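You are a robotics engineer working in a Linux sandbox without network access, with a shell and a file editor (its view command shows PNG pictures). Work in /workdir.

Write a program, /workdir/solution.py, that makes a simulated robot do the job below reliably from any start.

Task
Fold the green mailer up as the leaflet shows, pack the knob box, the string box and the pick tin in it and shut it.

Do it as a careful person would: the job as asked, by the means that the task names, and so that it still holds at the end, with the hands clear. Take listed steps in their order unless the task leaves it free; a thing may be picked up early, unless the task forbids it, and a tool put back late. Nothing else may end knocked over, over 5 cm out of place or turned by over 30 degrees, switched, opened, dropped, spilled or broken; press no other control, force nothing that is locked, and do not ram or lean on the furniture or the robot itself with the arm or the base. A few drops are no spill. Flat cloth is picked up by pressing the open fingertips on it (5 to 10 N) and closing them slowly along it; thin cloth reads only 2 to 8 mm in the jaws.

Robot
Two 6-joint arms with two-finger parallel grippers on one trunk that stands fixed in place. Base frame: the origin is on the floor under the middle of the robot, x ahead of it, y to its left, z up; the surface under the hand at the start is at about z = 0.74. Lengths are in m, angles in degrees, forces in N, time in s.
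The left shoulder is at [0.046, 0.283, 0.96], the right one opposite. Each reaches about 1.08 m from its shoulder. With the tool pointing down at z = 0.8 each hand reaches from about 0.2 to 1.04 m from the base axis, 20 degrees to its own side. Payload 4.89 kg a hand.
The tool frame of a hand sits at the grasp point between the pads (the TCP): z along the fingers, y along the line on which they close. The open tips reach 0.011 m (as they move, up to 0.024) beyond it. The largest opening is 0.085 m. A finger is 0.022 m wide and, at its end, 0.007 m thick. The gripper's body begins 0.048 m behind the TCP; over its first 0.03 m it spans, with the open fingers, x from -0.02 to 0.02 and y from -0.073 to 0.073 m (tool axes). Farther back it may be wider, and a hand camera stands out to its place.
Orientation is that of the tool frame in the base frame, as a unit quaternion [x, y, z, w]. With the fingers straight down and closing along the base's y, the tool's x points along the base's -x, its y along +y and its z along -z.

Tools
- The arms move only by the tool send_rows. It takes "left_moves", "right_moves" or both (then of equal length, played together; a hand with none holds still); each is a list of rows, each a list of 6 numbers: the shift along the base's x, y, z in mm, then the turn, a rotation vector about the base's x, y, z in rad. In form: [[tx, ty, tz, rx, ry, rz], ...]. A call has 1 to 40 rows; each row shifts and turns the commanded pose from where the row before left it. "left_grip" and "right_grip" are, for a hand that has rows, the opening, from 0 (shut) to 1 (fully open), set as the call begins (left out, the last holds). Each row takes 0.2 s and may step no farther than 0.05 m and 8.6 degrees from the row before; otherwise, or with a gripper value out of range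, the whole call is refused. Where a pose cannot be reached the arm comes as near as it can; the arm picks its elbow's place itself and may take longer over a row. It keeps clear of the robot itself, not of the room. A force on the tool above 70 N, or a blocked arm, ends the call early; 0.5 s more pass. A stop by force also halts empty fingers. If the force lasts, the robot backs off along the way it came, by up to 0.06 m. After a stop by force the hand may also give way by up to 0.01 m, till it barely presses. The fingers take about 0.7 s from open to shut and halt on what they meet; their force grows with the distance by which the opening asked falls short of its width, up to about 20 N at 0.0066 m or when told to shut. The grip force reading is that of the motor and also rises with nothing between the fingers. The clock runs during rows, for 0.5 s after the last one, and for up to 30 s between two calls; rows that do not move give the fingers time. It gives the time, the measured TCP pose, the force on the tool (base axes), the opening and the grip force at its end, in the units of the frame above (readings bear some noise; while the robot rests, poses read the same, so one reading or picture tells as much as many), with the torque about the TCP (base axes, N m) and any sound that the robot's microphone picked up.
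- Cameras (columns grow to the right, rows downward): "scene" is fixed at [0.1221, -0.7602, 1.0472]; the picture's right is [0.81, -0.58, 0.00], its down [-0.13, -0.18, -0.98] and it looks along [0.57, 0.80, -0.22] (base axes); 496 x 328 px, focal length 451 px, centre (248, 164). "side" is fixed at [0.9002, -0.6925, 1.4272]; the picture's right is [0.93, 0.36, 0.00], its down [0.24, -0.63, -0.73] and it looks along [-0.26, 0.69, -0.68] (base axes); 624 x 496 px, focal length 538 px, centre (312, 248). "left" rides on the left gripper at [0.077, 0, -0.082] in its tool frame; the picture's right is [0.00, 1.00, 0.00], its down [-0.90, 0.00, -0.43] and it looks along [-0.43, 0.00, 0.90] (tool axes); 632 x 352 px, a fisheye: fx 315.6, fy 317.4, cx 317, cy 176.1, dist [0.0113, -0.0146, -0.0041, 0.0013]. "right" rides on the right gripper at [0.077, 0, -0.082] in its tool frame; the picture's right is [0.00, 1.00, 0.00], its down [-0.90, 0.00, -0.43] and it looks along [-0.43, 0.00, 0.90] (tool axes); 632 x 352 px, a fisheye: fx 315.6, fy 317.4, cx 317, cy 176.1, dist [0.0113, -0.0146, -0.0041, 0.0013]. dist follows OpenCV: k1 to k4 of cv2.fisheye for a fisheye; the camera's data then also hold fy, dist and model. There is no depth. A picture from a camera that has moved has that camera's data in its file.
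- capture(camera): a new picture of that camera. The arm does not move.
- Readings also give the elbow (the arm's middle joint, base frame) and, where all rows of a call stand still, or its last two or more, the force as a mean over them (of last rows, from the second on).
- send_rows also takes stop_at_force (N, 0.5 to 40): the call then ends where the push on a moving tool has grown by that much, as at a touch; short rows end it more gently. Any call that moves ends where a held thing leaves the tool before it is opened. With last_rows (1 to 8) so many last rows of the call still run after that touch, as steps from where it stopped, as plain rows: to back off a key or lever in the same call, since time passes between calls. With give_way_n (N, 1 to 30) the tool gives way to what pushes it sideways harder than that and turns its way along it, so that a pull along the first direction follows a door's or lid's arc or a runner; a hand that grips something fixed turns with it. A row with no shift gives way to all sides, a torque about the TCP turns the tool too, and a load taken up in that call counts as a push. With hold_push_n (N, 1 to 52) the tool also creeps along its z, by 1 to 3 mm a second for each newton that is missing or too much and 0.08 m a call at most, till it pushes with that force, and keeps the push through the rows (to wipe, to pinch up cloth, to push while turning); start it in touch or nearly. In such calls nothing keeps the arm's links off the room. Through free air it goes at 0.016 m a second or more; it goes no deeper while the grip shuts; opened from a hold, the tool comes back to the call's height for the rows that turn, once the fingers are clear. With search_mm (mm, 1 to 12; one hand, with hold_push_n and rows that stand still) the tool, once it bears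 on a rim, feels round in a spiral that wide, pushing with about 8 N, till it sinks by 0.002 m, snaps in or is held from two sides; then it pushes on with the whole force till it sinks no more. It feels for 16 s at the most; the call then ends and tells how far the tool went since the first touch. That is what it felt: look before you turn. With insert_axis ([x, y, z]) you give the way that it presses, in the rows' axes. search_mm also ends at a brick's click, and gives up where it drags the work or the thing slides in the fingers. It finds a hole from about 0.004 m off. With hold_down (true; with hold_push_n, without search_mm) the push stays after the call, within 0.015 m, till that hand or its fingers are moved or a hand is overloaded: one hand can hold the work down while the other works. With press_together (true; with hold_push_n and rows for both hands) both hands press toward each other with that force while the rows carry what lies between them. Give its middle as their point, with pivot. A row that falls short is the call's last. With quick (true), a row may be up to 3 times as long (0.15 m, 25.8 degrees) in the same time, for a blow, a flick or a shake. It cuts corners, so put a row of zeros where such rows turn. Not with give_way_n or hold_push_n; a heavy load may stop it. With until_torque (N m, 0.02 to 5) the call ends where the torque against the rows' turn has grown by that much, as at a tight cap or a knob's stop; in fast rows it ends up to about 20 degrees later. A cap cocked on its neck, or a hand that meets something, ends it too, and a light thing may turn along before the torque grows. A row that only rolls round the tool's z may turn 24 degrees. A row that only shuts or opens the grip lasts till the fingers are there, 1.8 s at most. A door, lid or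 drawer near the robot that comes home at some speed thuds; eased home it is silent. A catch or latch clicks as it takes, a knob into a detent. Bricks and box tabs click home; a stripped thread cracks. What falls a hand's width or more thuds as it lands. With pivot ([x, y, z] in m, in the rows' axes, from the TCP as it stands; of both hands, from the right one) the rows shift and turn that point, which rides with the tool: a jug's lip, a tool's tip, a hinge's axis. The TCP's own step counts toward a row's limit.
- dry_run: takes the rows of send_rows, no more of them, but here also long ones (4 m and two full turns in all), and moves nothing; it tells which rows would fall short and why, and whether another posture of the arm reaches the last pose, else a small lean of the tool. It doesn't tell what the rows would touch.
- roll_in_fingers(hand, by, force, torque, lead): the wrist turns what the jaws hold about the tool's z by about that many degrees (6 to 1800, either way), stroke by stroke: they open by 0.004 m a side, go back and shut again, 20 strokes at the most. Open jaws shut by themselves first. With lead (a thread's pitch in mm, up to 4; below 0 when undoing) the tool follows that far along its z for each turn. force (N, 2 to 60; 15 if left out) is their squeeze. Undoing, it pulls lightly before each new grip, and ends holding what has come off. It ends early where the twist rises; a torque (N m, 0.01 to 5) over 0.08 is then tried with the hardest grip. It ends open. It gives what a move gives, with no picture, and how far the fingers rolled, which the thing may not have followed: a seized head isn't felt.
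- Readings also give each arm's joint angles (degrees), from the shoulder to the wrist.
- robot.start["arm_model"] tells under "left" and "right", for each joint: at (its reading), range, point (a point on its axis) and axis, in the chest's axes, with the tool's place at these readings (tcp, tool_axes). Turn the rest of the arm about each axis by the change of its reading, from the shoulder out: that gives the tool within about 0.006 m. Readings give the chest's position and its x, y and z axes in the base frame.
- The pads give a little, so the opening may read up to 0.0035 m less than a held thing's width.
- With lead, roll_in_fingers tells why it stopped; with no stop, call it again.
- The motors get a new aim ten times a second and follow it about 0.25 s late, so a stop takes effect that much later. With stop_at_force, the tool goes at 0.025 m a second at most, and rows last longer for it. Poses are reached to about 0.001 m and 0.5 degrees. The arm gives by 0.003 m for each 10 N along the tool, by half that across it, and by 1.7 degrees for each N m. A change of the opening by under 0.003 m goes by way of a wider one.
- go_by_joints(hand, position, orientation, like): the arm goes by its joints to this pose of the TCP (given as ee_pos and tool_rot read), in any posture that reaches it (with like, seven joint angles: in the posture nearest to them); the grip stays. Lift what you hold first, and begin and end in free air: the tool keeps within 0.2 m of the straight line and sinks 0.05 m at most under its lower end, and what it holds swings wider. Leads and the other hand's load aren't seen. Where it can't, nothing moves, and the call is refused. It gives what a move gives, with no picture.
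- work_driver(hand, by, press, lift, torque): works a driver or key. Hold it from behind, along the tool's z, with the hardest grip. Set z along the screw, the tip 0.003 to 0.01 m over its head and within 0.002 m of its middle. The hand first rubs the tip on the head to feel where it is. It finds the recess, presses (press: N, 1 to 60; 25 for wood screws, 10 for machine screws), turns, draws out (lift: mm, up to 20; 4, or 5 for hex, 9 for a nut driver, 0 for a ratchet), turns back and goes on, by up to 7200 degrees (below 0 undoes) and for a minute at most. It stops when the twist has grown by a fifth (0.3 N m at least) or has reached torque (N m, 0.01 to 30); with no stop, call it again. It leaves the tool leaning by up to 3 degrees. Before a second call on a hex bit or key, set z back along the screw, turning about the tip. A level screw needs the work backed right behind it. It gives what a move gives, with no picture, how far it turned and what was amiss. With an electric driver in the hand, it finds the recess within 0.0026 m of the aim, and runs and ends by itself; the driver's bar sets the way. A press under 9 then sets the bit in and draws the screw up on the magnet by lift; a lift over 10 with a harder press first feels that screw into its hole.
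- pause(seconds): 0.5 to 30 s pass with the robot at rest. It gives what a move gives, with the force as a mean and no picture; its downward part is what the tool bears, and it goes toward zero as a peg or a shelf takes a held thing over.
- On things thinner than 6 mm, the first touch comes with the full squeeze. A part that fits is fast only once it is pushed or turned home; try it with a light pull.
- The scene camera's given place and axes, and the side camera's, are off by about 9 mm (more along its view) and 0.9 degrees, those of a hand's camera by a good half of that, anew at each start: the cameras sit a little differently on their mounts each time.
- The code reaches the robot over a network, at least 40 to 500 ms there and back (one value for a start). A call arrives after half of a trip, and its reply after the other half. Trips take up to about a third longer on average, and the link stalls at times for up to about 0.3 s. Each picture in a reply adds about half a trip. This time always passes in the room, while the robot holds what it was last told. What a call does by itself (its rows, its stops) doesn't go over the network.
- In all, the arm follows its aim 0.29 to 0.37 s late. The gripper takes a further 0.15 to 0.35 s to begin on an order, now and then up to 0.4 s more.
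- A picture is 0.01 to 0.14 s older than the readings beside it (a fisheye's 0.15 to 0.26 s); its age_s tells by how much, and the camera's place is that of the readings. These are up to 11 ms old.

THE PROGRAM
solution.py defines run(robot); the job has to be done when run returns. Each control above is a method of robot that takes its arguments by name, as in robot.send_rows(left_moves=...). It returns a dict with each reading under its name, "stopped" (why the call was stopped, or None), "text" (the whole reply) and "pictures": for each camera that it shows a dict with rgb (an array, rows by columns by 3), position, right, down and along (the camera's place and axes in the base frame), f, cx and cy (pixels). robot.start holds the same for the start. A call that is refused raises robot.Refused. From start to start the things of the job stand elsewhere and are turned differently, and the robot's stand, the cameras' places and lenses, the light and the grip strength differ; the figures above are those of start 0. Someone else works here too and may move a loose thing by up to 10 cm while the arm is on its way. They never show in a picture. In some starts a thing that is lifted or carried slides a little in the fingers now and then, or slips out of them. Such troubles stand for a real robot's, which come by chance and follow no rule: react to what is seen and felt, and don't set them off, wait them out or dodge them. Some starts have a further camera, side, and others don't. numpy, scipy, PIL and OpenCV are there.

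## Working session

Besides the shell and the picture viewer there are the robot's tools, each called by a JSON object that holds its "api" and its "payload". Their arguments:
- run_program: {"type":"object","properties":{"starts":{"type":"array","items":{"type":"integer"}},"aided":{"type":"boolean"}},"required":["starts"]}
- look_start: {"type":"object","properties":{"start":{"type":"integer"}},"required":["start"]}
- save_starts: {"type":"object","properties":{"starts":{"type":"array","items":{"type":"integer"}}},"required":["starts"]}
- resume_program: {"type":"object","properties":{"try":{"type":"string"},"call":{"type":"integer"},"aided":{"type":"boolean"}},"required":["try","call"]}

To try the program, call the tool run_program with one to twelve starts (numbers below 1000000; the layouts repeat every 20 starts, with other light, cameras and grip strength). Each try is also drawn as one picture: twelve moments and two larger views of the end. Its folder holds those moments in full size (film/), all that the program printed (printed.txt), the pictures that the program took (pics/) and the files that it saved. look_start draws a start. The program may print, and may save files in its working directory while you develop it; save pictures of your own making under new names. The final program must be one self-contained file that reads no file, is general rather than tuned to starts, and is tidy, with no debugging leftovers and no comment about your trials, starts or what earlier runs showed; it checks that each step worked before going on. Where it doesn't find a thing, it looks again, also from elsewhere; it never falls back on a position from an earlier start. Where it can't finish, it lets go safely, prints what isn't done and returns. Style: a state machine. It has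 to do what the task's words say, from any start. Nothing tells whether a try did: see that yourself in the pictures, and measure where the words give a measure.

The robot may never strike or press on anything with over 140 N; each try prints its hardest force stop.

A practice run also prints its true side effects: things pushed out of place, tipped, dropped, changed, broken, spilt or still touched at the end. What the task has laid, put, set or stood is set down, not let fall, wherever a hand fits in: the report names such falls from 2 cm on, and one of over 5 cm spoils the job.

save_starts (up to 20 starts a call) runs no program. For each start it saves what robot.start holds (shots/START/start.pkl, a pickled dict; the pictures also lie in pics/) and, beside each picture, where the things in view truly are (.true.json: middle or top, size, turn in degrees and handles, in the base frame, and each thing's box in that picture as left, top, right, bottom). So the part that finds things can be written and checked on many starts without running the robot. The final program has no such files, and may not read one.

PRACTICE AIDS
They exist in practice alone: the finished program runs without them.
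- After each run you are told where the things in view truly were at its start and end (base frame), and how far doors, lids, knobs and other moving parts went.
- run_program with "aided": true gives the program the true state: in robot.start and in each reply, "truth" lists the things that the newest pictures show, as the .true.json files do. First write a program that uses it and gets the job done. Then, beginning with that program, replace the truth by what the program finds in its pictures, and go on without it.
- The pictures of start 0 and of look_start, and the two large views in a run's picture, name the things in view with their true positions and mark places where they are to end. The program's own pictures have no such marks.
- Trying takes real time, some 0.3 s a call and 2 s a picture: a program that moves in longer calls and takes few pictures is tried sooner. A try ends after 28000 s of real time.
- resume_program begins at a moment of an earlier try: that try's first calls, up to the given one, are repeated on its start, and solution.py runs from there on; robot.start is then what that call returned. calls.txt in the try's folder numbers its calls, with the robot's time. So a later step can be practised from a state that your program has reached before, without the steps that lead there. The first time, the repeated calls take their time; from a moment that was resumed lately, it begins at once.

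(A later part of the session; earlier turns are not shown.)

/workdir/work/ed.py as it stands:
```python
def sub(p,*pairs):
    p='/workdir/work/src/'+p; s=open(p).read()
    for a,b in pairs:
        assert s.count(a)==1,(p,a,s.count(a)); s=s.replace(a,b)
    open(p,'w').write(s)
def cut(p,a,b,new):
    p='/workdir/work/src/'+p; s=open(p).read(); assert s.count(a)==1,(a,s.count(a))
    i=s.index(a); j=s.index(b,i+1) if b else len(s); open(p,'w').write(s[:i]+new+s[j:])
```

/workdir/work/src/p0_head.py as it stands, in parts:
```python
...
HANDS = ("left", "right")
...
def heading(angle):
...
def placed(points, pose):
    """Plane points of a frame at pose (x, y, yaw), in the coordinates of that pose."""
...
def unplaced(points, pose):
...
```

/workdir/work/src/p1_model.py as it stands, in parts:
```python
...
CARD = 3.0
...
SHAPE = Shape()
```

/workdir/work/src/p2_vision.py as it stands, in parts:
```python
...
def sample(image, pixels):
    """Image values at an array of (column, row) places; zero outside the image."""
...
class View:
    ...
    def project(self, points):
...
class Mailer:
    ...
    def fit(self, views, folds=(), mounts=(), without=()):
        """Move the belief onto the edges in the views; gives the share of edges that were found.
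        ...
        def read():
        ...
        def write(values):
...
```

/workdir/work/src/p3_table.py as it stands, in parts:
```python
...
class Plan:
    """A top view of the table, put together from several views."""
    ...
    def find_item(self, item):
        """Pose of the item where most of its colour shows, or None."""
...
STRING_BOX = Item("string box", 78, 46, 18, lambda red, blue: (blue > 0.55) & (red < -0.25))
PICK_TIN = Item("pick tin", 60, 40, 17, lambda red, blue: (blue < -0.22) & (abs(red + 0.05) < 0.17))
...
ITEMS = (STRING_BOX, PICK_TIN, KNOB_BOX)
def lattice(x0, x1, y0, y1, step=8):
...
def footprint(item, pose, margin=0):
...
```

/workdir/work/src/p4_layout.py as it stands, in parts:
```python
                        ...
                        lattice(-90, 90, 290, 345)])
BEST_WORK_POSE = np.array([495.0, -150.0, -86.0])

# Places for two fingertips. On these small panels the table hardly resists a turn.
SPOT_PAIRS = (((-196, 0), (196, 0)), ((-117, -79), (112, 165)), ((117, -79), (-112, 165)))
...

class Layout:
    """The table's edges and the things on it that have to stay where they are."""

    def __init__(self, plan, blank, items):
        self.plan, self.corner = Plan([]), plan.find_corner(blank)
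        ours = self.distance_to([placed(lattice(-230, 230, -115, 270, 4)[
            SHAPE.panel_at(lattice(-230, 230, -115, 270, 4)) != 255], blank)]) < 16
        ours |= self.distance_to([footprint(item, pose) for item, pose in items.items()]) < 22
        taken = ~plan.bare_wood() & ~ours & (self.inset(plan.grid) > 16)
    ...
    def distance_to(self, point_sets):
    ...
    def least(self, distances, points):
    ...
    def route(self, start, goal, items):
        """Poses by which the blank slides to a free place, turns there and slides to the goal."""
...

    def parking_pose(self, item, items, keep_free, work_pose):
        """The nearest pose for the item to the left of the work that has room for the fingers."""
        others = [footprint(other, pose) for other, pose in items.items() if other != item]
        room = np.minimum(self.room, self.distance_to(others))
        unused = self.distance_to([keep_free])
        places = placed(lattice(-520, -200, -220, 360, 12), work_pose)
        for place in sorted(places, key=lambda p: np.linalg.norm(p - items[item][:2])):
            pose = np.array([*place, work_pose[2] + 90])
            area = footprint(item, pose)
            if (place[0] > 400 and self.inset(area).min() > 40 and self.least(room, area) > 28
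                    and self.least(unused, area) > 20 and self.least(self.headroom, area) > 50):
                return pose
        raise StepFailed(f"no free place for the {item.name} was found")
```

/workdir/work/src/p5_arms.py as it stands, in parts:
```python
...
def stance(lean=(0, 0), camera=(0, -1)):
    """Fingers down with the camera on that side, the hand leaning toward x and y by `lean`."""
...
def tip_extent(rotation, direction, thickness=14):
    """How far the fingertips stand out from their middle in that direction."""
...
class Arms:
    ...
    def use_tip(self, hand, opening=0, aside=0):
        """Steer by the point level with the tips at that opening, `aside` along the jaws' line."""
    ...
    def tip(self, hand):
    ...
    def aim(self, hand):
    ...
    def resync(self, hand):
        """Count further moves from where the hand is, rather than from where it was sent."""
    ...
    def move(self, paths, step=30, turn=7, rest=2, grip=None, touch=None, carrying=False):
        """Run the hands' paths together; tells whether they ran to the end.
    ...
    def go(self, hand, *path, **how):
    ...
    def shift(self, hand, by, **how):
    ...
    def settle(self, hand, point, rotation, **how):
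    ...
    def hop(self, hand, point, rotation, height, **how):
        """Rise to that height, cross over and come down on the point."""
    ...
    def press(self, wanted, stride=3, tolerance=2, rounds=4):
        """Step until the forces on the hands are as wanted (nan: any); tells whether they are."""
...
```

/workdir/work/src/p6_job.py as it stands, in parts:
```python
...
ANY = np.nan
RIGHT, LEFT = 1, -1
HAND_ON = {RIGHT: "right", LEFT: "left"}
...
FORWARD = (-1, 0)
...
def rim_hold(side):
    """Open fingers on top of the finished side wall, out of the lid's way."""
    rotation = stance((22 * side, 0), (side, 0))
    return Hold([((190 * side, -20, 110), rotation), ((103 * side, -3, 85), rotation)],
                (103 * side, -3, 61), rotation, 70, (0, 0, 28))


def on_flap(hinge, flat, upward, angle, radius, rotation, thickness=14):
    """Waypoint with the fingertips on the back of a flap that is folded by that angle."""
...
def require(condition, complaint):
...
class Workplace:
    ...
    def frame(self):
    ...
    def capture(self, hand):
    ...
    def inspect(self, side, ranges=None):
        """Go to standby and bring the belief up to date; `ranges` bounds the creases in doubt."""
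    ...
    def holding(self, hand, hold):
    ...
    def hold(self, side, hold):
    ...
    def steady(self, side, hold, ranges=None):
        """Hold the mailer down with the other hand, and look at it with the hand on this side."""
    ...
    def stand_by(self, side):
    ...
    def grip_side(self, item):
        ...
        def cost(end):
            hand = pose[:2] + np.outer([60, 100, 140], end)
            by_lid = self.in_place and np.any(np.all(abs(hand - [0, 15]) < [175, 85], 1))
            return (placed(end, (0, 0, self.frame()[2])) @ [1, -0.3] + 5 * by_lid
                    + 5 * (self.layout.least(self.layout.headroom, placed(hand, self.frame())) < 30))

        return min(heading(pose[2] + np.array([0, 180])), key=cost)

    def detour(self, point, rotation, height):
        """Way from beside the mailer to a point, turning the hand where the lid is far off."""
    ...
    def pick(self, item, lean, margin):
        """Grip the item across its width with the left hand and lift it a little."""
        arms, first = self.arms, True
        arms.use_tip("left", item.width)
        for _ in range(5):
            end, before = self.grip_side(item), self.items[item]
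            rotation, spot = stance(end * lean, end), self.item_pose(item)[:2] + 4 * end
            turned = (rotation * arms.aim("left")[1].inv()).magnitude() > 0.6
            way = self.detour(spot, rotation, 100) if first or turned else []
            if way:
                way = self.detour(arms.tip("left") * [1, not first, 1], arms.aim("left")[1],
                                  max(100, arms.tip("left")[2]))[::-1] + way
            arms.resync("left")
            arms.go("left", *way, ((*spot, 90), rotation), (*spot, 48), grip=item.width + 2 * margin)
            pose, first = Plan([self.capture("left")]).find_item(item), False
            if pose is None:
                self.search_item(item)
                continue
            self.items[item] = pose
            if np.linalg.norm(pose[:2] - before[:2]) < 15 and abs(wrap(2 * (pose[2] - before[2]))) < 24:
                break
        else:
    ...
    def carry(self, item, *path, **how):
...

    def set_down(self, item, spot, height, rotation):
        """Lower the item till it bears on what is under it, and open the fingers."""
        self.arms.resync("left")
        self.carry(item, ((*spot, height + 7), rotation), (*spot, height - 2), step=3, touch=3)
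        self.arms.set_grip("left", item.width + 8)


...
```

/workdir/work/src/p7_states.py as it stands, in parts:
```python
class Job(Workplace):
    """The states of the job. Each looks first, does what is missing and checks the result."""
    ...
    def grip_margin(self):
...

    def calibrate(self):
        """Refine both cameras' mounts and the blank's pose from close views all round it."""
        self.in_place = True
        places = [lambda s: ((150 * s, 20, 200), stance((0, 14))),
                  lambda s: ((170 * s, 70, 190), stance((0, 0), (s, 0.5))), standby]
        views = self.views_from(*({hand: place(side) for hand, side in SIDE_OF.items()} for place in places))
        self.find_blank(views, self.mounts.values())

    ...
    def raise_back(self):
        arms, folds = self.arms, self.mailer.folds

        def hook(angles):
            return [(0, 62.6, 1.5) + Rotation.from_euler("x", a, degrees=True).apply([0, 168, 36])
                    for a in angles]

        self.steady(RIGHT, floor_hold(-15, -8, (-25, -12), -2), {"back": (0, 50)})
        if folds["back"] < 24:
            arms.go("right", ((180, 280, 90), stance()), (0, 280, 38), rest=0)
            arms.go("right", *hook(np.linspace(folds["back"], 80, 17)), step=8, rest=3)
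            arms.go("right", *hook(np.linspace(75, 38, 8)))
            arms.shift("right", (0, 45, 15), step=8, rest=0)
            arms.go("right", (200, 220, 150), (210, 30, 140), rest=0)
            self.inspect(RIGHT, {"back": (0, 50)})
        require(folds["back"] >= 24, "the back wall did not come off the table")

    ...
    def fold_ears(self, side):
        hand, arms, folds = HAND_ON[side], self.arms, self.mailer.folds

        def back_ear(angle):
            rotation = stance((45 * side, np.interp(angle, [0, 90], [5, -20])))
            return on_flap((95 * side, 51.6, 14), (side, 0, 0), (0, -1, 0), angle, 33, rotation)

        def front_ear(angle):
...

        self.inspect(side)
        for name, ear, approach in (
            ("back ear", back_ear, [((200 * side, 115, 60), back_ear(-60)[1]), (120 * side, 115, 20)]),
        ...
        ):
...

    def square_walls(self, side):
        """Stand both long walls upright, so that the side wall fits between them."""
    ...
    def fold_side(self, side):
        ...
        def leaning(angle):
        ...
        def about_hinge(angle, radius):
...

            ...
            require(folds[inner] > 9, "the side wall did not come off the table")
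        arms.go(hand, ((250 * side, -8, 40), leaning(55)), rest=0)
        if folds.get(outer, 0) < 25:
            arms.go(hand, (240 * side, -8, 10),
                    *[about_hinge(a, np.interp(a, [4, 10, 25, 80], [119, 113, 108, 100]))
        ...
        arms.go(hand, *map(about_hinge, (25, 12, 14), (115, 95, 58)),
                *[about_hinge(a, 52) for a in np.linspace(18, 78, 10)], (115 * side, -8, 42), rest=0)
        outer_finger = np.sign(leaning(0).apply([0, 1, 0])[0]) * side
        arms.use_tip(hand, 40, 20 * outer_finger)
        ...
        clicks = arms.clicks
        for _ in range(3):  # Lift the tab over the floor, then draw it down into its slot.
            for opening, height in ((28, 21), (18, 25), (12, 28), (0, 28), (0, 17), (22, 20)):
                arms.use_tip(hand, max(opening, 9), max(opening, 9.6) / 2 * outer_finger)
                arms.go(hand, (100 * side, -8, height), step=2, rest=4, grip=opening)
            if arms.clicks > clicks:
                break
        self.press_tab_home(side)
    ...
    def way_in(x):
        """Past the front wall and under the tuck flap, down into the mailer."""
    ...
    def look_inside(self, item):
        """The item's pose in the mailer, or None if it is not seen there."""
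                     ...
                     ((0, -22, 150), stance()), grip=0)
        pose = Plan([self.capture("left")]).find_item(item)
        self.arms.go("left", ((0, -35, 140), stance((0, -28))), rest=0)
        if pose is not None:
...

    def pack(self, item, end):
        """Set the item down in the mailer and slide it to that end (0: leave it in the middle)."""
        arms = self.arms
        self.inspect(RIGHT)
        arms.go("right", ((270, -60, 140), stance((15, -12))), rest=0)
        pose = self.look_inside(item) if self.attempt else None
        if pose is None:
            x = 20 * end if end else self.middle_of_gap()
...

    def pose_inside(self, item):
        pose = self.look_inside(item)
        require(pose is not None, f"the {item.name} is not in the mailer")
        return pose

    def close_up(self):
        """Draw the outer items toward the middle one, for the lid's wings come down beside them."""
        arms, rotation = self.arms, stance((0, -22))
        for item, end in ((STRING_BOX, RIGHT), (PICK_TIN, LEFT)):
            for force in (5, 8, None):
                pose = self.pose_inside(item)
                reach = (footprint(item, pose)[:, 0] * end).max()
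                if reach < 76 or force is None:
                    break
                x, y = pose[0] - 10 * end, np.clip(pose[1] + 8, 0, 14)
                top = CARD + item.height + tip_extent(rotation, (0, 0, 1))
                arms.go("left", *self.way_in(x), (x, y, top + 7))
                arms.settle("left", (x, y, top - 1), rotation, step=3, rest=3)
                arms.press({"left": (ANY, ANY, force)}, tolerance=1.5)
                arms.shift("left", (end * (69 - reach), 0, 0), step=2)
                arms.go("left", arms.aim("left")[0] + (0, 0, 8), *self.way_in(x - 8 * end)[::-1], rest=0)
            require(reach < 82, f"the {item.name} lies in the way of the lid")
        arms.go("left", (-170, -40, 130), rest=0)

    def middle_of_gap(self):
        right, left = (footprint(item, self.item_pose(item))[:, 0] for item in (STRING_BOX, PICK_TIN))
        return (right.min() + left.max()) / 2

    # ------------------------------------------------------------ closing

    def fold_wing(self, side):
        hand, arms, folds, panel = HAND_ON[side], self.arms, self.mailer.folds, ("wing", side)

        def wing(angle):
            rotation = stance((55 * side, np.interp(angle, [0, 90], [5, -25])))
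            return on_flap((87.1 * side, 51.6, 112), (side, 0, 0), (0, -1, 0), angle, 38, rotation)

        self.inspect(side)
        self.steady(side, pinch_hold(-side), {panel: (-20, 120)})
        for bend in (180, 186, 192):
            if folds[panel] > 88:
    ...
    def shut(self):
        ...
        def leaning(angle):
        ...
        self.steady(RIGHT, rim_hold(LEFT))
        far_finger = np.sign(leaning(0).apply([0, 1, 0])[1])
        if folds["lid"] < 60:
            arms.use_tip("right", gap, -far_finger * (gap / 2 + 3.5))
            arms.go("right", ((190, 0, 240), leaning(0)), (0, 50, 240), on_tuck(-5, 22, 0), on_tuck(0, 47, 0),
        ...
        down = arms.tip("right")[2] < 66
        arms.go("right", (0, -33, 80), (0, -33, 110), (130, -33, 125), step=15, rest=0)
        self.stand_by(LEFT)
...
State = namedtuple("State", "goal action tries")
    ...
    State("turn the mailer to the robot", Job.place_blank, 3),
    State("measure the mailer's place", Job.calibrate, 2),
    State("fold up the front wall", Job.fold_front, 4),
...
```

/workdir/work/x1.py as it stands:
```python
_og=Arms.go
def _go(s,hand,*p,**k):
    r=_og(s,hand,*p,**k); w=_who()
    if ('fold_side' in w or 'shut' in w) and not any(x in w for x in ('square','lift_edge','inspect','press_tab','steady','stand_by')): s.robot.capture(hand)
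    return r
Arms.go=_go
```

```bash
cd /workdir/work; cp -r src bak/src_041; python - <<'E'
from ed import *
sub('p4_layout.py',("BEST_WORK_POSE = np.array([495.0, -150.0, -86.0])\n","BEST_WORK_POSE = np.array([495.0, -150.0, -86.0])\nLEFT_ARM_BASE, LEFT_ARM_REACH = np.array([60.0, 420.0]), 945\n"),
('''    def parking_pose(self''','''    def nearer_place(self, item, items, work_pose):
        """A place within the left arm's reach to which the item can be drawn over free wood."""
        pose = items[item]
        taken = [footprint(other, items[other]) for other in items if other != item]
        room = np.minimum(self.room, self.distance_to(taken + [placed(SHAPE.points, work_pose)]))

        def cost(place):
            way = np.vstack([footprint(item, (*p, pose[2])) for p in np.linspace(pose[:2], place, 6)[1:]])
            return np.linalg.norm(place - pose[:2]) - 10 * min(40, self.least(room, way))

        return min(LEFT_ARM_BASE + (LEFT_ARM_REACH - 5) * heading(np.arange(-60, 30, 0.5)), key=cost)

    def parking_pose(self'''),
)
s=open('src/p4_layout.py').read(); i=s.index('class Layout')
open('src/p4_layout.py','w').write(s[:i]+'''def within_reach(place, slack=0):
    return np.linalg.norm(place[:2] - LEFT_ARM_BASE) < LEFT_ARM_REACH + slack


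'''+s[i:])
sub('p6_job.py',
('''        for _ in range(3):
            self.hold(-side, hold)
            self.inspect(side, ranges)
            if self.holding(HAND_ON[-side], hold):
                return
''','''        for _ in range(5):
            self.hold(-side, hold)
            self.inspect(side, ranges)
            if self.holding(HAND_ON[-side], hold):
                way_back = unplaced(self.route[-1][:2], self.mailer.pose)
                if np.linalg.norm(way_back) < 30 or hold.spot == rim_hold(-side).spot:
                    return
                self.arms.move({hand: [self.arms.aim(hand)[0] + (*way_back, 0)] for hand in HANDS}, step=4)
                self.mailer.pose[:2] = self.route[-1][:2]
'''),
('''                    + 5 * (self.layout.least(self.layout.headroom, placed(hand, self.frame())) < 30))
''','''                    + 5 * (self.layout.least(self.layout.headroom, placed(hand, self.frame())) < 30)
                    + 20 * (not within_reach(placed(hand[0], self.frame()))))
'''),
('''    def set_down(self''','''    def drag(self, hand, spot, by, force=5):
        """Press the shut fingertips on an item's top at that spot and draw it along."""
        arms, rotation = self.arms, self.arms.aim(hand)[1]
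        touching = np.add(spot, (0, 0, tip_extent(rotation, (0, 0, 1)) - 1))
        arms.go(hand, touching + (0, 0, 8))
        arms.settle(hand, touching, rotation, step=3, rest=3)
        arms.press({hand: (ANY, ANY, force)}, tolerance=1.5)
        arms.shift(hand, (*by, 0), step=3)
        arms.shift(hand, (0, 0, 8), rest=0)

    def set_down(self'''),
)
sub('p7_states.py',
('''    def calibrate(self):''','''    def fetch_items(self):
        """The right hand draws in whatever lies too far off for the left one."""
        arms, rotation = self.arms, stance((-25, 0), FORWARD)
        for item in ITEMS:
            for force in (5, 8, None):
                if within_reach(self.items[item], 10):
                    break
                arms.use_tip("right")
                arms.hop("right", (*self.items[item][:2], 80), rotation, 150, grip=0)
                pose = Plan([self.capture("right")]).find_item(item)
                require(pose is not None, f"the {item.name} is not where it was seen")
                self.items[item] = pose
                if force and not within_reach(pose, 10):
                    place = self.layout.nearer_place(item, self.items, self.mailer.pose)
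                    self.drag("right", (*pose[:2] + (10, 0), item.height), place - pose[:2], force)
                arms.go("right", (*arms.tip("right")[:2], 150), rest=0)
            require(within_reach(self.items[item], 10), f"the {item.name} is out of reach")

    def calibrate(self):'''),
('''    State("measure the mailer's place"''','''    State("bring the parts within reach", Job.fetch_items, 2),
    State("measure the mailer's place"'''),
('''            return [(0, 62.6, 1.5) + Rotation.from_euler("x", a, degrees=True).apply([0, 168, 36])
                    for a in angles]
''','''            arm = (0, 167 - self.attempt, 36)
            return [((0, 62.6, 1.5) + Rotation.from_euler("x", a, degrees=True).apply(arm),
                     stance((0, np.interp(a, [10, 35], [15, 0])))) for a in angles]
'''),
('''            arms.go("right", *hook(np.linspace(folds["back"], 80, 17)), step=8, rest=3)
''','''            arms.go("right", *hook(np.linspace(folds["back"], 30, 7)), step=5, rest=0)
            arms.go("right", *hook(np.linspace(35, 80, 10)), step=8, rest=3)
'''),
('''        arms.go(hand, ((250 * side, -8, 40), leaning(55)), rest=0)
''','''        def over_top(angle):
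            rotation = leaning(np.interp(angle, [20, 120], [55, 15]))
            return on_flap((98.3 * side, -8, 62.8), (0, 0, 1), (-side, 0, 0), angle, 17, rotation)

        arms.go(hand, ((250 * side, -8, 40), leaning(55)), rest=0)
'''),
('''            arms.go(hand, (240 * side, -8, 10),''','''            arms.go(hand, (244 * side, -8, 19), (240 * side, -8, 11),'''),
('''                *[about_hinge(a, 52) for a in np.linspace(18, 78, 10)], (115 * side, -8, 42), rest=0)
''','''                *[about_hinge(a, 52) for a in np.linspace(18, 78, 10)], step=15)
        arms.resync(hand)
        arms.go(hand, *map(over_top, np.linspace(0, 122, 13)), step=6, rest=3)
        arms.go(hand, *map(over_top, np.linspace(100, 0, 6)), (115 * side, -8, 42), rest=0)
'''),
('''        pose = Plan([self.capture("left")]).find_item(item)
        self.arms.go("left", ((0, -35, 140)''','''        view = self.capture("left")
        view.clear[:] = 1  # The fingers hide none of the floor, and an item in its shade is as dark as they.
        pose = Plan([view]).find_item(item)
        self.arms.go("left", ((0, -35, 140)'''),
)
# move over_top next to the other helpers
s=open('src/p7_states.py').read(); i=s.index('        def over_top'); j=s.index('        arms.go(hand, ((250 * side, -8, 40)'); f=s[i:j]; s=s[:i]+s[j:]
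k=s.index('        self.inspect(side)\n        self.square_walls(side)'); open('src/p7_states.py','w').write(s[:k]+f+s[k:])
cut('p7_states.py',"    def pack(self","    def middle_of_gap",'''    def pose_inside(self, item):
        pose = self.look_inside(item)
        require(pose is not None, f"the {item.name} is not in the mailer")
        return pose

    def pack(self, item, end):
        """Set the item down in the mailer and slide it to that end (0: leave it in the middle)."""
        arms = self.arms
        self.inspect(RIGHT)
        arms.go("right", ((270, -60, 140), stance((15, -12))), rest=0)
        if not self.attempt or self.look_inside(item) is None:
            x = 20 * end if end else self.middle_of_gap()
            height = self.pick(item, 22, self.grip_margin())
            point, rotation = arms.aim("left")
            self.carry(item, *self.detour(point, rotation, point[2])[::-1],
                       ((-260, -30, point[2]), stance((0, -22))), (-170, -30, point[2]))
            self.carry(item, ((-150, -30, 92), stance((0, -30))), *self.way_in(x))
            self.set_down(item, (x, 1), height + CARD, stance((0, -22)))
            arms.go("left", *self.way_in(x)[::-1], rest=0)
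        pose = self.pose_inside(item)
        if end:
            self.slide_inside(item, pose, end, 81)
        arms.go("left", (-170, -40, 130), rest=0)

    def slide_inside(self, item, pose, end, goal):
        """Draw a packed item along till it reaches that far toward that end; gives how far it does."""
        for force in (5, 8, None):
            reach = (footprint(item, pose)[:, 0] * end).max()
            if abs(goal - reach) < 5 or force is None:
                return reach
            x, by = pose[0] - 10 * end, end * (goal - reach)
            self.arms.go("left", *self.way_in(x), rest=0)
            self.drag("left", (x, np.clip(pose[1] + 8, 0, 14), CARD + item.height), (by, 0), force)
            self.arms.go("left", *self.way_in(x + by)[::-1], rest=0)
            pose = self.pose_inside(item)

    def close_up(self):
        """Draw the outer items toward the middle one, for the lid's wings come down beside them."""
        if self.attempt:
            self.inspect(RIGHT)
            self.arms.go("right", ((270, -60, 140), stance((15, -12))), rest=0)
        for item, end in ((STRING_BOX, RIGHT), (PICK_TIN, LEFT)):
            reach = self.slide_inside(item, self.pose_inside(item), end, 70)
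            require(reach < 81, f"the {item.name} lies in the way of the lid")
        self.arms.go("left", (-170, -40, 130), rest=0)

''')
cut('p7_states.py',"        self.inspect(RIGHT)\n        self.steady(RIGHT, rim_hold(LEFT))","            arms.use_tip(\"right\", gap, -far",'''        self.inspect(RIGHT)
        if folds["lid"] < 60:
            self.steady(RIGHT, rim_hold(LEFT))
''')
cut('p7_states.py',"        arms.go(\"right\", (0, -33, 80), (0, -33, 110)","\n\nState = ",'''        arms.go("right", (0, -33, 90), step=15, rest=0)
        if down and self.holds:  # The tuck flap has pushed the front wall out on its way down.
            arms.go("right", (35, -80, 85), (35, -80, 52), (35, -73, 52), step=15)
            arms.settle("right", (35, -61, 52), leaning(0), step=2, touch=3)
            arms.go("right", (35, -80, 52), (35, -80, 100), step=15, rest=0)
        arms.go("right", (35, -45, 115), (130, -33, 125), rest=0)
        self.stand_by(LEFT)
        require(self.lid_lies_flat() and down, "the lid does not stay shut")

    def lid_lies_flat(self):
        """Whether no card is seen to stand up over the far front corner of the box."""
        mailer, shut = self.mailer, {"front": 88, "back": 90, "lid": 90, "tuck": 115}
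        mailer.folds.update(shut)
        view = self.inspect(RIGHT, {"lid": (0, 94)})[0]
        if mailer.folds["lid"] < 60:
            return False
        mailer.folds.update(shut)
        mailer.fit([view])
        above = np.array([(*p, 75) for p in placed(lattice(-86, -80, -48, -40, 3), mailer.pose)])
        return sample(view.green, view.project(above)).mean() < 0.4
''')
sub('p6_job.py',("stance((22 * side, 0), (side, 0))","stance((18 * side, 0), (side, 0))"),("rotation, 70, (0, 0, 28))","rotation, 70, (0, 0, 22))"))
E
sed -n '/def middle_of_gap/,/closing/p' src/p7_states.py
```

```text
    def middle_of_gap(self):
        right, left = (footprint(item, self.item_pose(item))[:, 0] for item in (STRING_BOX, PICK_TIN))
        return (right.min() + left.max()) / 2

    # ------------------------------------------------------------ closing
```

```bash
cd /workdir/work; python - <<'E'
from ed import *
cut('p7_states.py',"        for item in ITEMS:\n            for force in (5, 8, None):","    def calibrate",'''        for item in [item for item in ITEMS if not within_reach(self.items[item], 10)]:
            arms.use_tip("right")
            for force in (5, 8, None):
                arms.hop("right", (*self.items[item][:2], 80), rotation, 150, grip=0)
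                pose = Plan([self.capture("right")]).find_item(item)
                require(pose is not None, f"the {item.name} is not where it was seen")
                self.items[item] = pose
                if force is None or within_reach(pose, 10):
                    break
                place = self.layout.nearer_place(item, self.items, self.mailer.pose)
                self.drag("right", (pose[0] + 10, pose[1], item.height), place - pose[:2], force)
                self.items[item][:2] = place
            arms.shift("right", (0, 0, 70), rest=0)
            require(within_reach(pose, 10), f"the {item.name} is out of reach")

''')
E
sed -n '/def on_tuck/,/down = /p' src/p7_states.py | cut -c1-100; python mk.py --fails 4 --extra x1.py
```

```text
        def on_tuck(lid, tuck, lean):
            return on_flap(on_lid(lid, 99.8), (0, 0, 1), (0, -1, 0), lid + tuck, 31, leaning(lean), 

        self.inspect(RIGHT)
        if folds["lid"] < 60:
            self.steady(RIGHT, rim_hold(LEFT))
            arms.use_tip("right", gap, -far_finger * (gap / 2 + 3.5))
            arms.go("right", ((190, 0, 240), leaning(0)), (0, 50, 240), on_tuck(-5, 22, 0), on_tuck(
                    grip=gap)
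            arms.resync("right")
            arms.go("right", *map(on_tuck, (4, 8, 20, 35, 48, 58, 66), (70, 90, 95, 104, 120, 121, 1
                                  (0, 5, 5, 10, 18, 28, 35)), step=3.5, rest=3)
            arms.use_tip("right", gap, far_finger * gap / 2)
            arms.go("right", (on_lid(69, 72), leaning(15)), (on_lid(73, 84), leaning(0)), step=3, tu
        else:
            arms.use_tip("right", gap, far_finger * gap / 2)
            arms.go("right", ((190, -33, 140), leaning(0)), (0, -33, 140), (0, -33, 115), grip=gap)
        arms.settle("right", (0, -33, 60), leaning(0), step=2, touch=12)
        down = arms.tip("right")[2] < 66
```

```bash
cd /workdir/work; python - <<'E'
from ed import *
sub('p7_states.py',('''        self.inspect(RIGHT)
        if folds["lid"] < 60:''','''        far_finger = np.sign(leaning(0).apply([0, 1, 0])[1])
        self.inspect(RIGHT)
        if folds["lid"] < 60:'''))
E
cat >> mk.py <<'E'
import symtable,builtins
T=symtable.symtable(s,'s','exec'); known={x.get_name() for x in T.get_symbols() if x.is_assigned() or x.is_imported() or x.is_namespace()}|set(dir(builtins))|{'experiment'}
def walk(t):
    for x in t.get_symbols():
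        if x.is_global() and x.get_name() not in known: print('UNDEFINED',x.get_name(),'in',t.get_name())
    for c in t.get_children(): walk(c)
walk(T)
E
python mk.py --fails 4 --extra x1.py; echo built
```

```text
built
```

{"api": "run_program", "payload": {"starts": [100,106,112,102,107,114,105,108,113,115,116,117], "aided": true}}

```text
start 100: the program ran to its end; ended at 902 s after 404 calls; force stops 0; side effects: parts box is still touched; picture: runs/042_start100/film.png
truly, at the start (base frame, m): green mailer middle [0.695, -0.131, 0.741], turned 134.0 degrees; knob box middle [0.563, 0.145, 0.751], turned 85.0 degrees; green mailer inside top [0.692, -0.134, 0.743], turned 134.0 degrees; string box middle [0.674, 0.119, 0.749], turned 151.0 degrees; pick tin middle [0.766, 0.03, 0.748], turned 64.0 degrees; tailpiece middle [0.66, 0.22, 0.746], turned -93.0 degrees; thumbwheel middle [0.79, 0.21, 0.765], turned -90.0 degrees; saddle bridge middle [0.66, 0.283, 0.747], turned -87.0 degrees; dome knob middle [0.76, 0.283, 0.749], turned -90.0 degrees; thumbwheel middle [0.83, 0.21, 0.765], turned -90.0 degrees; dome knob middle [0.818, 0.283, 0.749], turned -90.0 degrees; thumbwheel block middle [0.83, 0.21, 0.754], turned -90.0 degrees; switch tip middle [0.87, 0.21, 0.763], turned -90.0 degrees; green mailer left lid wing middle [0.654, -0.322, 0.741], turned to 0.0 degrees (shut 90.0, open 0.0); dome knob middle [0.876, 0.283, 0.749], turned -90.0 degrees; green mailer left back ear middle [0.718, -0.271, 0.741], turned to 0.0 degrees (shut 90.0, open 0.0)
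truly, at the end (base frame, m): green mailer middle [0.495, -0.207, 0.741], turned -89.0 degrees; knob box middle [0.563, 0.145, 0.751], turned 85.0 degrees; green mailer inside top [0.499, -0.207, 0.743], turned -89.0 degrees; string box middle [0.674, 0.119, 0.749], turned 151.0 degrees; pick tin middle [0.766, 0.03, 0.748], turned 64.0 degrees; green mailer front wall middle [0.443, -0.208, 0.772], turned to 89.2 degrees (shut 90.0, open 0.0); green mailer left front ear middle [0.465, -0.112, 0.771], turned to 87.7 degrees (shut 90.0, open 0.0); green mailer left back ear middle [0.524, -0.112, 0.771], turned to 90.1 degrees (shut 90.0, open 0.0); green mailer back wall middle [0.547, -0.206, 0.772], turned to 88.6 degrees (shut 90.0, open 0.0); green mailer left outer wall middle [0.494, -0.078, 0.742], turned to 0.2 degrees (shut 90.0, open 0.0); green mailer right inner wall middle [0.497, -0.358, 0.799], turned to 20.2 degrees (shut 90.0, open 0.0); green mailer lid middle [0.55, -0.206, 0.852], turned to -0.8 degrees (shut 90.0, open 0.0); green mailer right lid wing middle [0.551, -0.316, 0.852], turned to 0.5 degrees (shut 90.0, open 0.0); green mailer left wall top middle [0.493, -0.044, 0.742], turned to 0.2 degrees (shut 90.0, open 0.0); green mailer right wall top middle [0.497, -0.363, 0.766], turned to 59.8 degrees (shut 90.0, open 0.0); green mailer left lid wing middle [0.549, -0.097, 0.852], turned to 0.1 degrees (shut 90.0, open 0.0)
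truly, parts that move: green mailer left lid wing turns from 90 (shut) to 0 (open) degrees: 0 at the start, 0 to 0.4 on the way, 0.1 at the end; green mailer left back ear turns from 90 (shut) to 0 (open) degrees: 0 at the start, -57.2 to 163.9 on the way, 90.1 at the end; green mailer lid turns from 90 (shut) to 0 (open) degrees: -0 at the start, -10 to 14.6 on the way, -0.8 at the end; green mailer tuck flap turns from 90 (shut) to 0 (open) degrees: -0 at the start, -0 to 88 on the way, 44.6 at the end; green mailer right lid wing turns from 90 (shut) to 0 (open) degrees: 0 at the start, -0.2 to 0.6 on the way, 0.5 at the end; green mailer right inner wall turns from 90 (shut) to 0 (open) degrees: -0 at the start, -21.3 to 82.3 on the way, 20.2 at the end; green mailer right wall top turns from 90 (shut) to 0 (open) degrees: -0 at the start, -0.3 to 134.8 on the way, 59.8 at the end; green mailer right front ear turns from 90 (shut) to 0 (open) degrees: -0 at the start, -69.3 to 169.5 on the way, 90.9 at the end
Could not raise the back wall: the back wall did not come off the table.
Could not raise the back wall: the back wall did not come off the table.
Could not lock the right side wall: the side wall did not lock.
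Could not lock the right side wall: the side wall did not lock.
stop

start 106: the program ran to its end; ended at 683 s after 312 calls; force stops 1, the hardest at 70 N; side effects: parts box is still touched; picture: runs/042_start106/film.png
truly, at the start (base frame, m): green mailer middle [0.66, -0.083, 0.741], turned 71.0 degrees; knob box middle [0.459, 0.192, 0.751], turned -141.0 degrees; green mailer inside top [0.656, -0.082, 0.743], turned 71.0 degrees; string box middle [0.489, 0.293, 0.749], turned -105.0 degrees; pick tin middle [0.725, 0.19, 0.748], turned -100.0 degrees; green mailer left back ear middle [0.546, -0.168, 0.741], turned to 0.0 degrees (shut 90.0, open 0.0); green mailer left lid wing middle [0.471, -0.134, 0.741], turned to 0.0 degrees (shut 90.0, open 0.0); green mailer left wall top middle [0.607, -0.237, 0.741], turned to -0.0 degrees (shut 90.0, open 0.0); green mailer left outer wall middle [0.618, -0.205, 0.741], turned to -0.0 degrees (shut 90.0, open 0.0); green mailer left inner wall middle [0.597, -0.268, 0.741], turned to -0.0 degrees (shut 90.0, open 0.0); green mailer back wall middle [0.582, -0.057, 0.741], turned to -0.0 degrees (shut 90.0, open 0.0); green mailer lid middle [0.506, -0.031, 0.741], turned to -0.0 degrees (shut 90.0, open 0.0); green mailer left front ear middle [0.698, -0.22, 0.741], turned to -0.0 degrees (shut 90.0, open 0.0); tailpiece middle [0.56, 0.37, 0.746], turned -93.0 degrees; green mailer tuck flap middle [0.434, -0.006, 0.741], turned to -0.0 degrees (shut 90.0, open 0.0); green mailer front wall middle [0.737, -0.109, 0.741], turned to 0.0 degrees (shut 90.0, open 0.0)
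truly, at the end (base frame, m): green mailer middle [0.465, -0.075, 0.741], turned -80.0 degrees; knob box middle [0.583, 0.248, 0.751], turned -172.0 degrees; green mailer inside top [0.469, -0.074, 0.743], turned -80.0 degrees; string box middle [0.489, 0.293, 0.749], turned -105.0 degrees; pick tin middle [0.725, 0.19, 0.748], turned -100.0 degrees; green mailer front wall middle [0.415, -0.084, 0.772], turned to 91.4 degrees (shut 90.0, open 0.0); green mailer left front ear middle [0.42, 0.017, 0.77], turned to 80.6 degrees (shut 90.0, open 0.0); green mailer left back ear middle [0.48, 0.022, 0.772], turned to 94.1 degrees (shut 90.0, open 0.0); green mailer back wall middle [0.518, -0.066, 0.772], turned to 85.8 degrees (shut 90.0, open 0.0); green mailer right inner wall middle [0.484, -0.182, 0.805], turned to 59.9 degrees (shut 90.0, open 0.0); green mailer left outer wall middle [0.443, 0.052, 0.742], turned to 0.7 degrees (shut 90.0, open 0.0); green mailer right lid wing middle [0.543, -0.173, 0.852], turned to 0.5 degrees (shut 90.0, open 0.0); green mailer right wall top middle [0.489, -0.21, 0.792], turned to 50.0 degrees (shut 90.0, open 0.0); green mailer lid middle [0.524, -0.065, 0.852], turned to -0.4 degrees (shut 90.0, open 0.0); green mailer right front ear middle [0.454, -0.174, 0.77], turned to 88.5 degrees (shut 90.0, open 0.0); green mailer right outer wall middle [0.486, -0.191, 0.765], turned to 50.0 degrees (shut 90.0, open 0.0)
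truly, parts that move: green mailer left back ear turns from 90 (shut) to 0 (open) degrees: 0 at the start, -55.5 to 169.4 on the way, 94.1 at the end; green mailer left lid wing turns from 90 (shut) to 0 (open) degrees: 0 at the start, -0.1 to 0.4 on the way, 0.2 at the end; green mailer left wall top turns from 90 (shut) to 0 (open) degrees: -0 at the start, -0.2 to 2.1 on the way, 0.8 at the end; green mailer left outer wall turns from 90 (shut) to 0 (open) degrees: -0 at the start, -0.2 to 0.7 on the way, 0.7 at the end; green mailer left inner wall turns from 90 (shut) to 0 (open) degrees: -0 at the start, -0 to 0.3 on the way, 0.1 at the end; green mailer back wall turns from 90 (shut) to 0 (open) degrees: -0 at the start, -0.1 to 156.3 on the way, 85.8 at the end; green mailer lid turns from 90 (shut) to 0 (open) degrees: -0 at the start, -9.6 to 14.2 on the way, -0.4 at the end; green mailer left front ear turns from 90 (shut) to 0 (open) degrees: -0 at the start, -74.2 to 169.6 on the way, 80.6 at the end
Could not raise the back wall: the back wall did not come off the table.
Could not lock the right side wall: a move was stopped (stopped in row 29 (left hand): the force on the tool passed its limit at 70 N (the readings are from after the stop); the commanded pose is now the measured one).
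Could not lock the right side wall: the mailer cannot be made out.
Could not lock the right side wall: the mailer cannot be made out.
stop

start 112: the program ran to its end; ended at 770 s after 413 calls; force stops 1, the hardest at 70 N; side effects: none; picture: runs/042_start112/film.png
truly, at the start (base frame, m): green mailer middle [0.691, -0.154, 0.741], turned 108.0 degrees; knob box middle [0.805, 0.001, 0.751], turned 169.0 degrees; green mailer inside top [0.687, -0.156, 0.743], turned 108.0 degrees; string box middle [0.387, 0.073, 0.749], turned 78.0 degrees; pick tin middle [0.778, 0.086, 0.748], turned 147.0 degrees; thumbwheel middle [0.74, 0.26, 0.765], turned -90.0 degrees; tailpiece middle [0.61, 0.27, 0.746], turned -93.0 degrees; green mailer left lid wing middle [0.571, -0.309, 0.741], turned to 0.0 degrees (shut 90.0, open 0.0); green mailer lid middle [0.536, -0.205, 0.741], turned to -0.0 degrees (shut 90.0, open 0.0); thumbwheel middle [0.78, 0.26, 0.765], turned -90.0 degrees; green mailer tuck flap middle [0.464, -0.229, 0.741], turned to -0.0 degrees (shut 90.0, open 0.0); saddle bridge middle [0.61, 0.333, 0.747], turned -87.0 degrees; dome knob middle [0.71, 0.333, 0.749], turned -90.0 degrees; green mailer left back ear middle [0.651, -0.291, 0.741], turned to 0.0 degrees (shut 90.0, open 0.0); thumbwheel block middle [0.78, 0.26, 0.754], turned -90.0 degrees; green mailer back wall middle [0.613, -0.18, 0.741], turned to -0.0 degrees (shut 90.0, open 0.0)
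truly, at the end (base frame, m): green mailer middle [0.476, -0.177, 0.741], turned -86.0 degrees; knob box middle [0.805, 0.001, 0.751], turned 169.0 degrees; green mailer inside top [0.48, -0.177, 0.743], turned -86.0 degrees; string box middle [0.408, 0.236, 0.749], turned -176.0 degrees; pick tin middle [0.778, 0.086, 0.748], turned 147.0 degrees; green mailer right inner wall middle [0.484, -0.293, 0.819], turned to 5.4 degrees (shut 90.0, open 0.0); green mailer right wall top middle [0.485, -0.311, 0.792], turned to 68.5 degrees (shut 90.0, open 0.0); green mailer left front ear middle [0.432, -0.079, 0.775], turned to 75.4 degrees (shut 90.0, open 0.0); green mailer left lid wing middle [0.547, -0.063, 0.849], turned to 0.1 degrees (shut 90.0, open 0.0); green mailer left inner wall middle [0.463, 0.018, 0.742], turned to 0.0 degrees (shut 90.0, open 0.0); green mailer left wall top middle [0.465, -0.015, 0.742], turned to 0.0 degrees (shut 90.0, open 0.0); green mailer right lid wing middle [0.561, -0.281, 0.849], turned to 1.0 degrees (shut 90.0, open 0.0); green mailer right outer wall middle [0.484, -0.294, 0.765], turned to 51.2 degrees (shut 90.0, open 0.0); green mailer left back ear middle [0.506, -0.08, 0.775], turned to 89.3 degrees (shut 90.0, open 0.0); green mailer left outer wall middle [0.467, -0.048, 0.742], turned to 0.5 degrees (shut 90.0, open 0.0); green mailer right front ear middle [0.446, -0.275, 0.775], turned to 88.9 degrees (shut 90.0, open 0.0)
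truly, parts that move: green mailer left lid wing turns from 90 (shut) to 0 (open) degrees: 0 at the start, -0.1 to 0.4 on the way, 0.1 at the end; green mailer lid turns from 90 (shut) to 0 (open) degrees: -0 at the start, -10.8 to 14 on the way, -1 at the end; green mailer tuck flap turns from 90 (shut) to 0 (open) degrees: -0 at the start, -0 to 91 on the way, 45.7 at the end; green mailer left back ear turns from 90 (shut) to 0 (open) degrees: 0 at the start, -59.4 to 164.1 on the way, 89.3 at the end; green mailer back wall turns from 90 (shut) to 0 (open) degrees: -0 at the start, -0.1 to 157.4 on the way, 76.6 at the end; green mailer right inner wall turns from 90 (shut) to 0 (open) degrees: -0 at the start, -26.3 to 126.2 on the way, 5.4 at the end; green mailer right wall top turns from 90 (shut) to 0 (open) degrees: -0 at the start, -0.2 to 137.8 on the way, 68.5 at the end; green mailer right outer wall turns from 90 (shut) to 0 (open) degrees: -0 at the start, -0.2 to 95.5 on the way, 51.2 at the end
Could not lock the right side wall: the side wall did not lock.
Could not lock the right side wall: the side wall did not lock.
Could not lock the right side wall: a move was stopped (stopped in row 13 (right hand): the force on the tool passed its limit at 70 N (the readings are from after the stop); the commanded pose is now the measured one).
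Could not lock the right side wall: the mailer cannot be made out.
undone ['lock the right side wall']

start 102: the program ran to its end; ended at 882 s after 445 calls; force stops 0; side effects: parts box is still touched; picture: runs/042_start102/film.png
truly, at the start (base frame, m): green mailer middle [0.721, -0.076, 0.741], turned 75.0 degrees; knob box middle [0.962, -0.126, 0.751], turned -82.0 degrees; green mailer inside top [0.717, -0.074, 0.743], turned 75.0 degrees; string box middle [0.679, 0.175, 0.749], turned 74.0 degrees; pick tin middle [0.913, 0.027, 0.748], turned -16.0 degrees; green mailer left inner wall middle [0.67, -0.265, 0.741], turned to -0.0 degrees (shut 90.0, open 0.0); green mailer left wall top middle [0.679, -0.233, 0.741], turned to -0.0 degrees (shut 90.0, open 0.0); green mailer left outer wall middle [0.687, -0.2, 0.741], turned to -0.0 degrees (shut 90.0, open 0.0); green mailer left front ear middle [0.768, -0.21, 0.741], turned to -0.0 degrees (shut 90.0, open 0.0); leaflet middle [0.978, -0.326, 0.888], turned -135.0 degrees; green mailer left back ear middle [0.613, -0.168, 0.741], turned to 0.0 degrees (shut 90.0, open 0.0); green mailer right lid wing middle [0.592, 0.072, 0.741], turned to 0.0 degrees (shut 90.0, open 0.0); green mailer right back ear middle [0.673, 0.059, 0.741], turned to 0.0 degrees (shut 90.0, open 0.0); green mailer left lid wing middle [0.536, -0.139, 0.741], turned to 0.0 degrees (shut 90.0, open 0.0); green mailer right inner wall middle [0.772, 0.114, 0.741], turned to -0.0 degrees (shut 90.0, open 0.0); green mailer front wall middle [0.8, -0.097, 0.741], turned to 0.0 degrees (shut 90.0, open 0.0)
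truly, at the end (base frame, m): green mailer middle [0.522, -0.144, 0.741], turned -85.0 degrees; knob box middle [0.861, -0.072, 0.751], turned -81.0 degrees; green mailer inside top [0.526, -0.144, 0.743], turned -85.0 degrees; string box middle [0.679, 0.175, 0.749], turned 74.0 degrees; pick tin middle [0.913, 0.027, 0.748], turned -16.0 degrees; green mailer front wall middle [0.47, -0.149, 0.772], turned to 90.2 degrees (shut 90.0, open 0.0); green mailer left front ear middle [0.484, -0.047, 0.77], turned to 77.5 degrees (shut 90.0, open 0.0); green mailer left back ear middle [0.543, -0.047, 0.771], turned to 90.6 degrees (shut 90.0, open 0.0); green mailer back wall middle [0.574, -0.139, 0.772], turned to 88.3 degrees (shut 90.0, open 0.0); green mailer left outer wall middle [0.51, -0.015, 0.742], turned to 0.2 degrees (shut 90.0, open 0.0); green mailer right inner wall middle [0.535, -0.293, 0.796], turned to 15.5 degrees (shut 90.0, open 0.0); green mailer lid middle [0.576, -0.139, 0.852], turned to -0.0 degrees (shut 90.0, open 0.0); green mailer left wall top middle [0.507, 0.018, 0.742], turned to 0.1 degrees (shut 90.0, open 0.0); green mailer right lid wing middle [0.586, -0.248, 0.852], turned to 0.4 degrees (shut 90.0, open 0.0); green mailer left lid wing middle [0.566, -0.03, 0.852], turned to 0.1 degrees (shut 90.0, open 0.0); green mailer right wall top middle [0.536, -0.3, 0.764], turned to 70.1 degrees (shut 90.0, open 0.0)
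truly, parts that move: green mailer left inner wall turns from 90 (shut) to 0 (open) degrees: -0 at the start, -0 to 0.4 on the way, 0 at the end; green mailer left wall top turns from 90 (shut) to 0 (open) degrees: -0 at the start, -0.4 to 1.6 on the way, 0.1 at the end; green mailer left outer wall turns from 90 (shut) to 0 (open) degrees: -0 at the start, -0.2 to 0.2 on the way, 0.2 at the end; green mailer left front ear turns from 90 (shut) to 0 (open) degrees: -0 at the start, -69.6 to 166.7 on the way, 77.5 at the end; green mailer left back ear turns from 90 (shut) to 0 (open) degrees: 0 at the start, -53.5 to 167.2 on the way, 90.6 at the end; green mailer right lid wing turns from 90 (shut) to 0 (open) degrees: 0 at the start, -0.1 to 0.5 on the way, 0.4 at the end; green mailer right back ear turns from 90 (shut) to 0 (open) degrees: 0 at the start, -53.5 to 171.6 on the way, 95.1 at the end; green mailer left lid wing turns from 90 (shut) to 0 (open) degrees: 0 at the start, -0.1 to 0.4 on the way, 0.1 at the end
Could not raise the back wall: the back wall did not come off the table.
Could not raise the back wall: the back wall did not come off the table.
Could not lock the right side wall: the side wall did not lock.
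Could not lock the right side wall: the mailer cannot be made out.
stop

start 107: the program ran to its end; ended at 928 s after 520 calls; force stops 0; side effects: none; picture: runs/042_start107/film.png
truly, at the start (base frame, m): green mailer middle [0.524, -0.118, 0.741], turned 179.0 degrees; knob box middle [0.771, 0.133, 0.751], turned 107.0 degrees; green mailer inside top [0.524, -0.122, 0.743], turned 179.0 degrees; string box middle [0.52, 0.144, 0.749], turned -153.0 degrees; pick tin middle [0.62, 0.142, 0.748], turned 7.0 degrees; leaflet middle [0.9, -0.209, 0.888], turned -92.0 degrees; green mailer left back ear middle [0.64, -0.202, 0.741], turned to 0.0 degrees (shut 90.0, open 0.0); green mailer left lid wing middle [0.63, -0.283, 0.741], turned to 0.0 degrees (shut 90.0, open 0.0); green mailer left inner wall middle [0.72, -0.123, 0.741], turned to -0.0 degrees (shut 90.0, open 0.0); green mailer left wall top middle [0.687, -0.122, 0.741], turned to -0.0 degrees (shut 90.0, open 0.0); green mailer left outer wall middle [0.653, -0.121, 0.741], turned to -0.0 degrees (shut 90.0, open 0.0); tailpiece middle [0.61, 0.27, 0.746], turned -93.0 degrees; thumbwheel middle [0.74, 0.26, 0.765], turned -90.0 degrees; saddle bridge middle [0.61, 0.333, 0.747], turned -87.0 degrees; green mailer back wall middle [0.523, -0.201, 0.741], turned to -0.0 degrees (shut 90.0, open 0.0); green mailer lid middle [0.521, -0.281, 0.741], turned to -0.0 degrees (shut 90.0, open 0.0)
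truly, at the end (base frame, m): green mailer middle [0.437, -0.085, 0.741], turned -86.0 degrees; knob box middle [0.771, 0.133, 0.751], turned 107.0 degrees; green mailer inside top [0.441, -0.084, 0.743], turned -86.0 degrees; string box middle [0.489, 0.331, 0.749], turned -176.0 degrees; pick tin middle [0.62, 0.142, 0.748], turned 7.0 degrees; green mailer right inner wall middle [0.448, -0.234, 0.793], turned to 5.6 degrees (shut 90.0, open 0.0); green mailer right lid wing middle [0.499, -0.19, 0.852], turned to 0.3 degrees (shut 90.0, open 0.0); green mailer left lid wing middle [0.483, 0.028, 0.852], turned to 0.0 degrees (shut 90.0, open 0.0); green mailer right wall top middle [0.449, -0.241, 0.761], turned to 82.0 degrees (shut 90.0, open 0.0); green mailer left inner wall middle [0.422, 0.11, 0.743], turned to -0.0 degrees (shut 90.0, open 0.0); green mailer left wall top middle [0.425, 0.078, 0.742], turned to 0.6 degrees (shut 90.0, open 0.0); green mailer right front ear middle [0.414, -0.182, 0.771], turned to 88.4 degrees (shut 90.0, open 0.0); green mailer left front ear middle [0.4, 0.007, 0.771], turned to 92.4 degrees (shut 90.0, open 0.0); green mailer right outer wall middle [0.446, -0.212, 0.749], turned to 15.1 degrees (shut 90.0, open 0.0); green mailer left outer wall middle [0.427, 0.044, 0.742], turned to 0.5 degrees (shut 90.0, open 0.0); green mailer left back ear middle [0.459, 0.013, 0.771], turned to 88.4 degrees (shut 90.0, open 0.0)
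truly, parts that move: green mailer left back ear turns from 90 (shut) to 0 (open) degrees: 0 at the start, -67.3 to 166.7 on the way, 88.4 at the end; green mailer left lid wing turns from 90 (shut) to 0 (open) degrees: 0 at the start, 0 to 0.4 on the way, 0 at the end; green mailer left inner wall turns from 90 (shut) to 0 (open) degrees: -0 at the start, -0 to 0.3 on the way, -0 at the end; green mailer left wall top turns from 90 (shut) to 0 (open) degrees: -0 at the start, -0.3 to 2 on the way, 0.6 at the end; green mailer left outer wall turns from 90 (shut) to 0 (open) degrees: -0 at the start, -0.2 to 0.9 on the way, 0.5 at the end; green mailer back wall turns from 90 (shut) to 0 (open) degrees: -0 at the start, -0.1 to 159.4 on the way, 88.5 at the end; green mailer lid turns from 90 (shut) to 0 (open) degrees: -0 at the start, -14.1 to 14.6 on the way, 0.2 at the end; green mailer right lid wing turns from 90 (shut) to 0 (open) degrees: 0 at the start, -0.1 to 0.4 on the way, 0.3 at the end
Could not lock the right side wall: the side wall did not lock.
Could not lock the right side wall: the side wall did not lock.
Could not lock the right side wall: the mailer cannot be made out.
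Could not lock the right side wall: the side wall did not lock.
undone ['lock the right side wall']

start 114: the program ran to its end; ended at 810 s after 451 calls; force stops 1, the hardest at 70 N; side effects: none; picture: runs/042_start114/film.png
truly, at the start (base frame, m): green mailer middle [0.493, -0.163, 0.741], turned -82.0 degrees; knob box middle [0.46, 0.191, 0.751], turned -141.0 degrees; green mailer inside top [0.497, -0.163, 0.743], turned -82.0 degrees; string box middle [0.725, 0.044, 0.749], turned 26.0 degrees; pick tin middle [0.622, 0.09, 0.748], turned 115.0 degrees; dome knob middle [0.71, 0.283, 0.749], turned -90.0 degrees; thumbwheel middle [0.74, 0.21, 0.765], turned -90.0 degrees; dome knob middle [0.768, 0.283, 0.749], turned -90.0 degrees; saddle bridge middle [0.61, 0.283, 0.747], turned -87.0 degrees; thumbwheel middle [0.78, 0.21, 0.765], turned -90.0 degrees; tailpiece middle [0.61, 0.22, 0.746], turned -93.0 degrees; thumbwheel block middle [0.78, 0.21, 0.754], turned -90.0 degrees; dome knob middle [0.826, 0.283, 0.749], turned -90.0 degrees; switch tip middle [0.82, 0.21, 0.763], turned -90.0 degrees; guitar body middle [0.703, 0.543, 0.772], turned -90.0 degrees; green mailer right wall top middle [0.516, -0.325, 0.741], turned to -0.0 degrees (shut 90.0, open 0.0)
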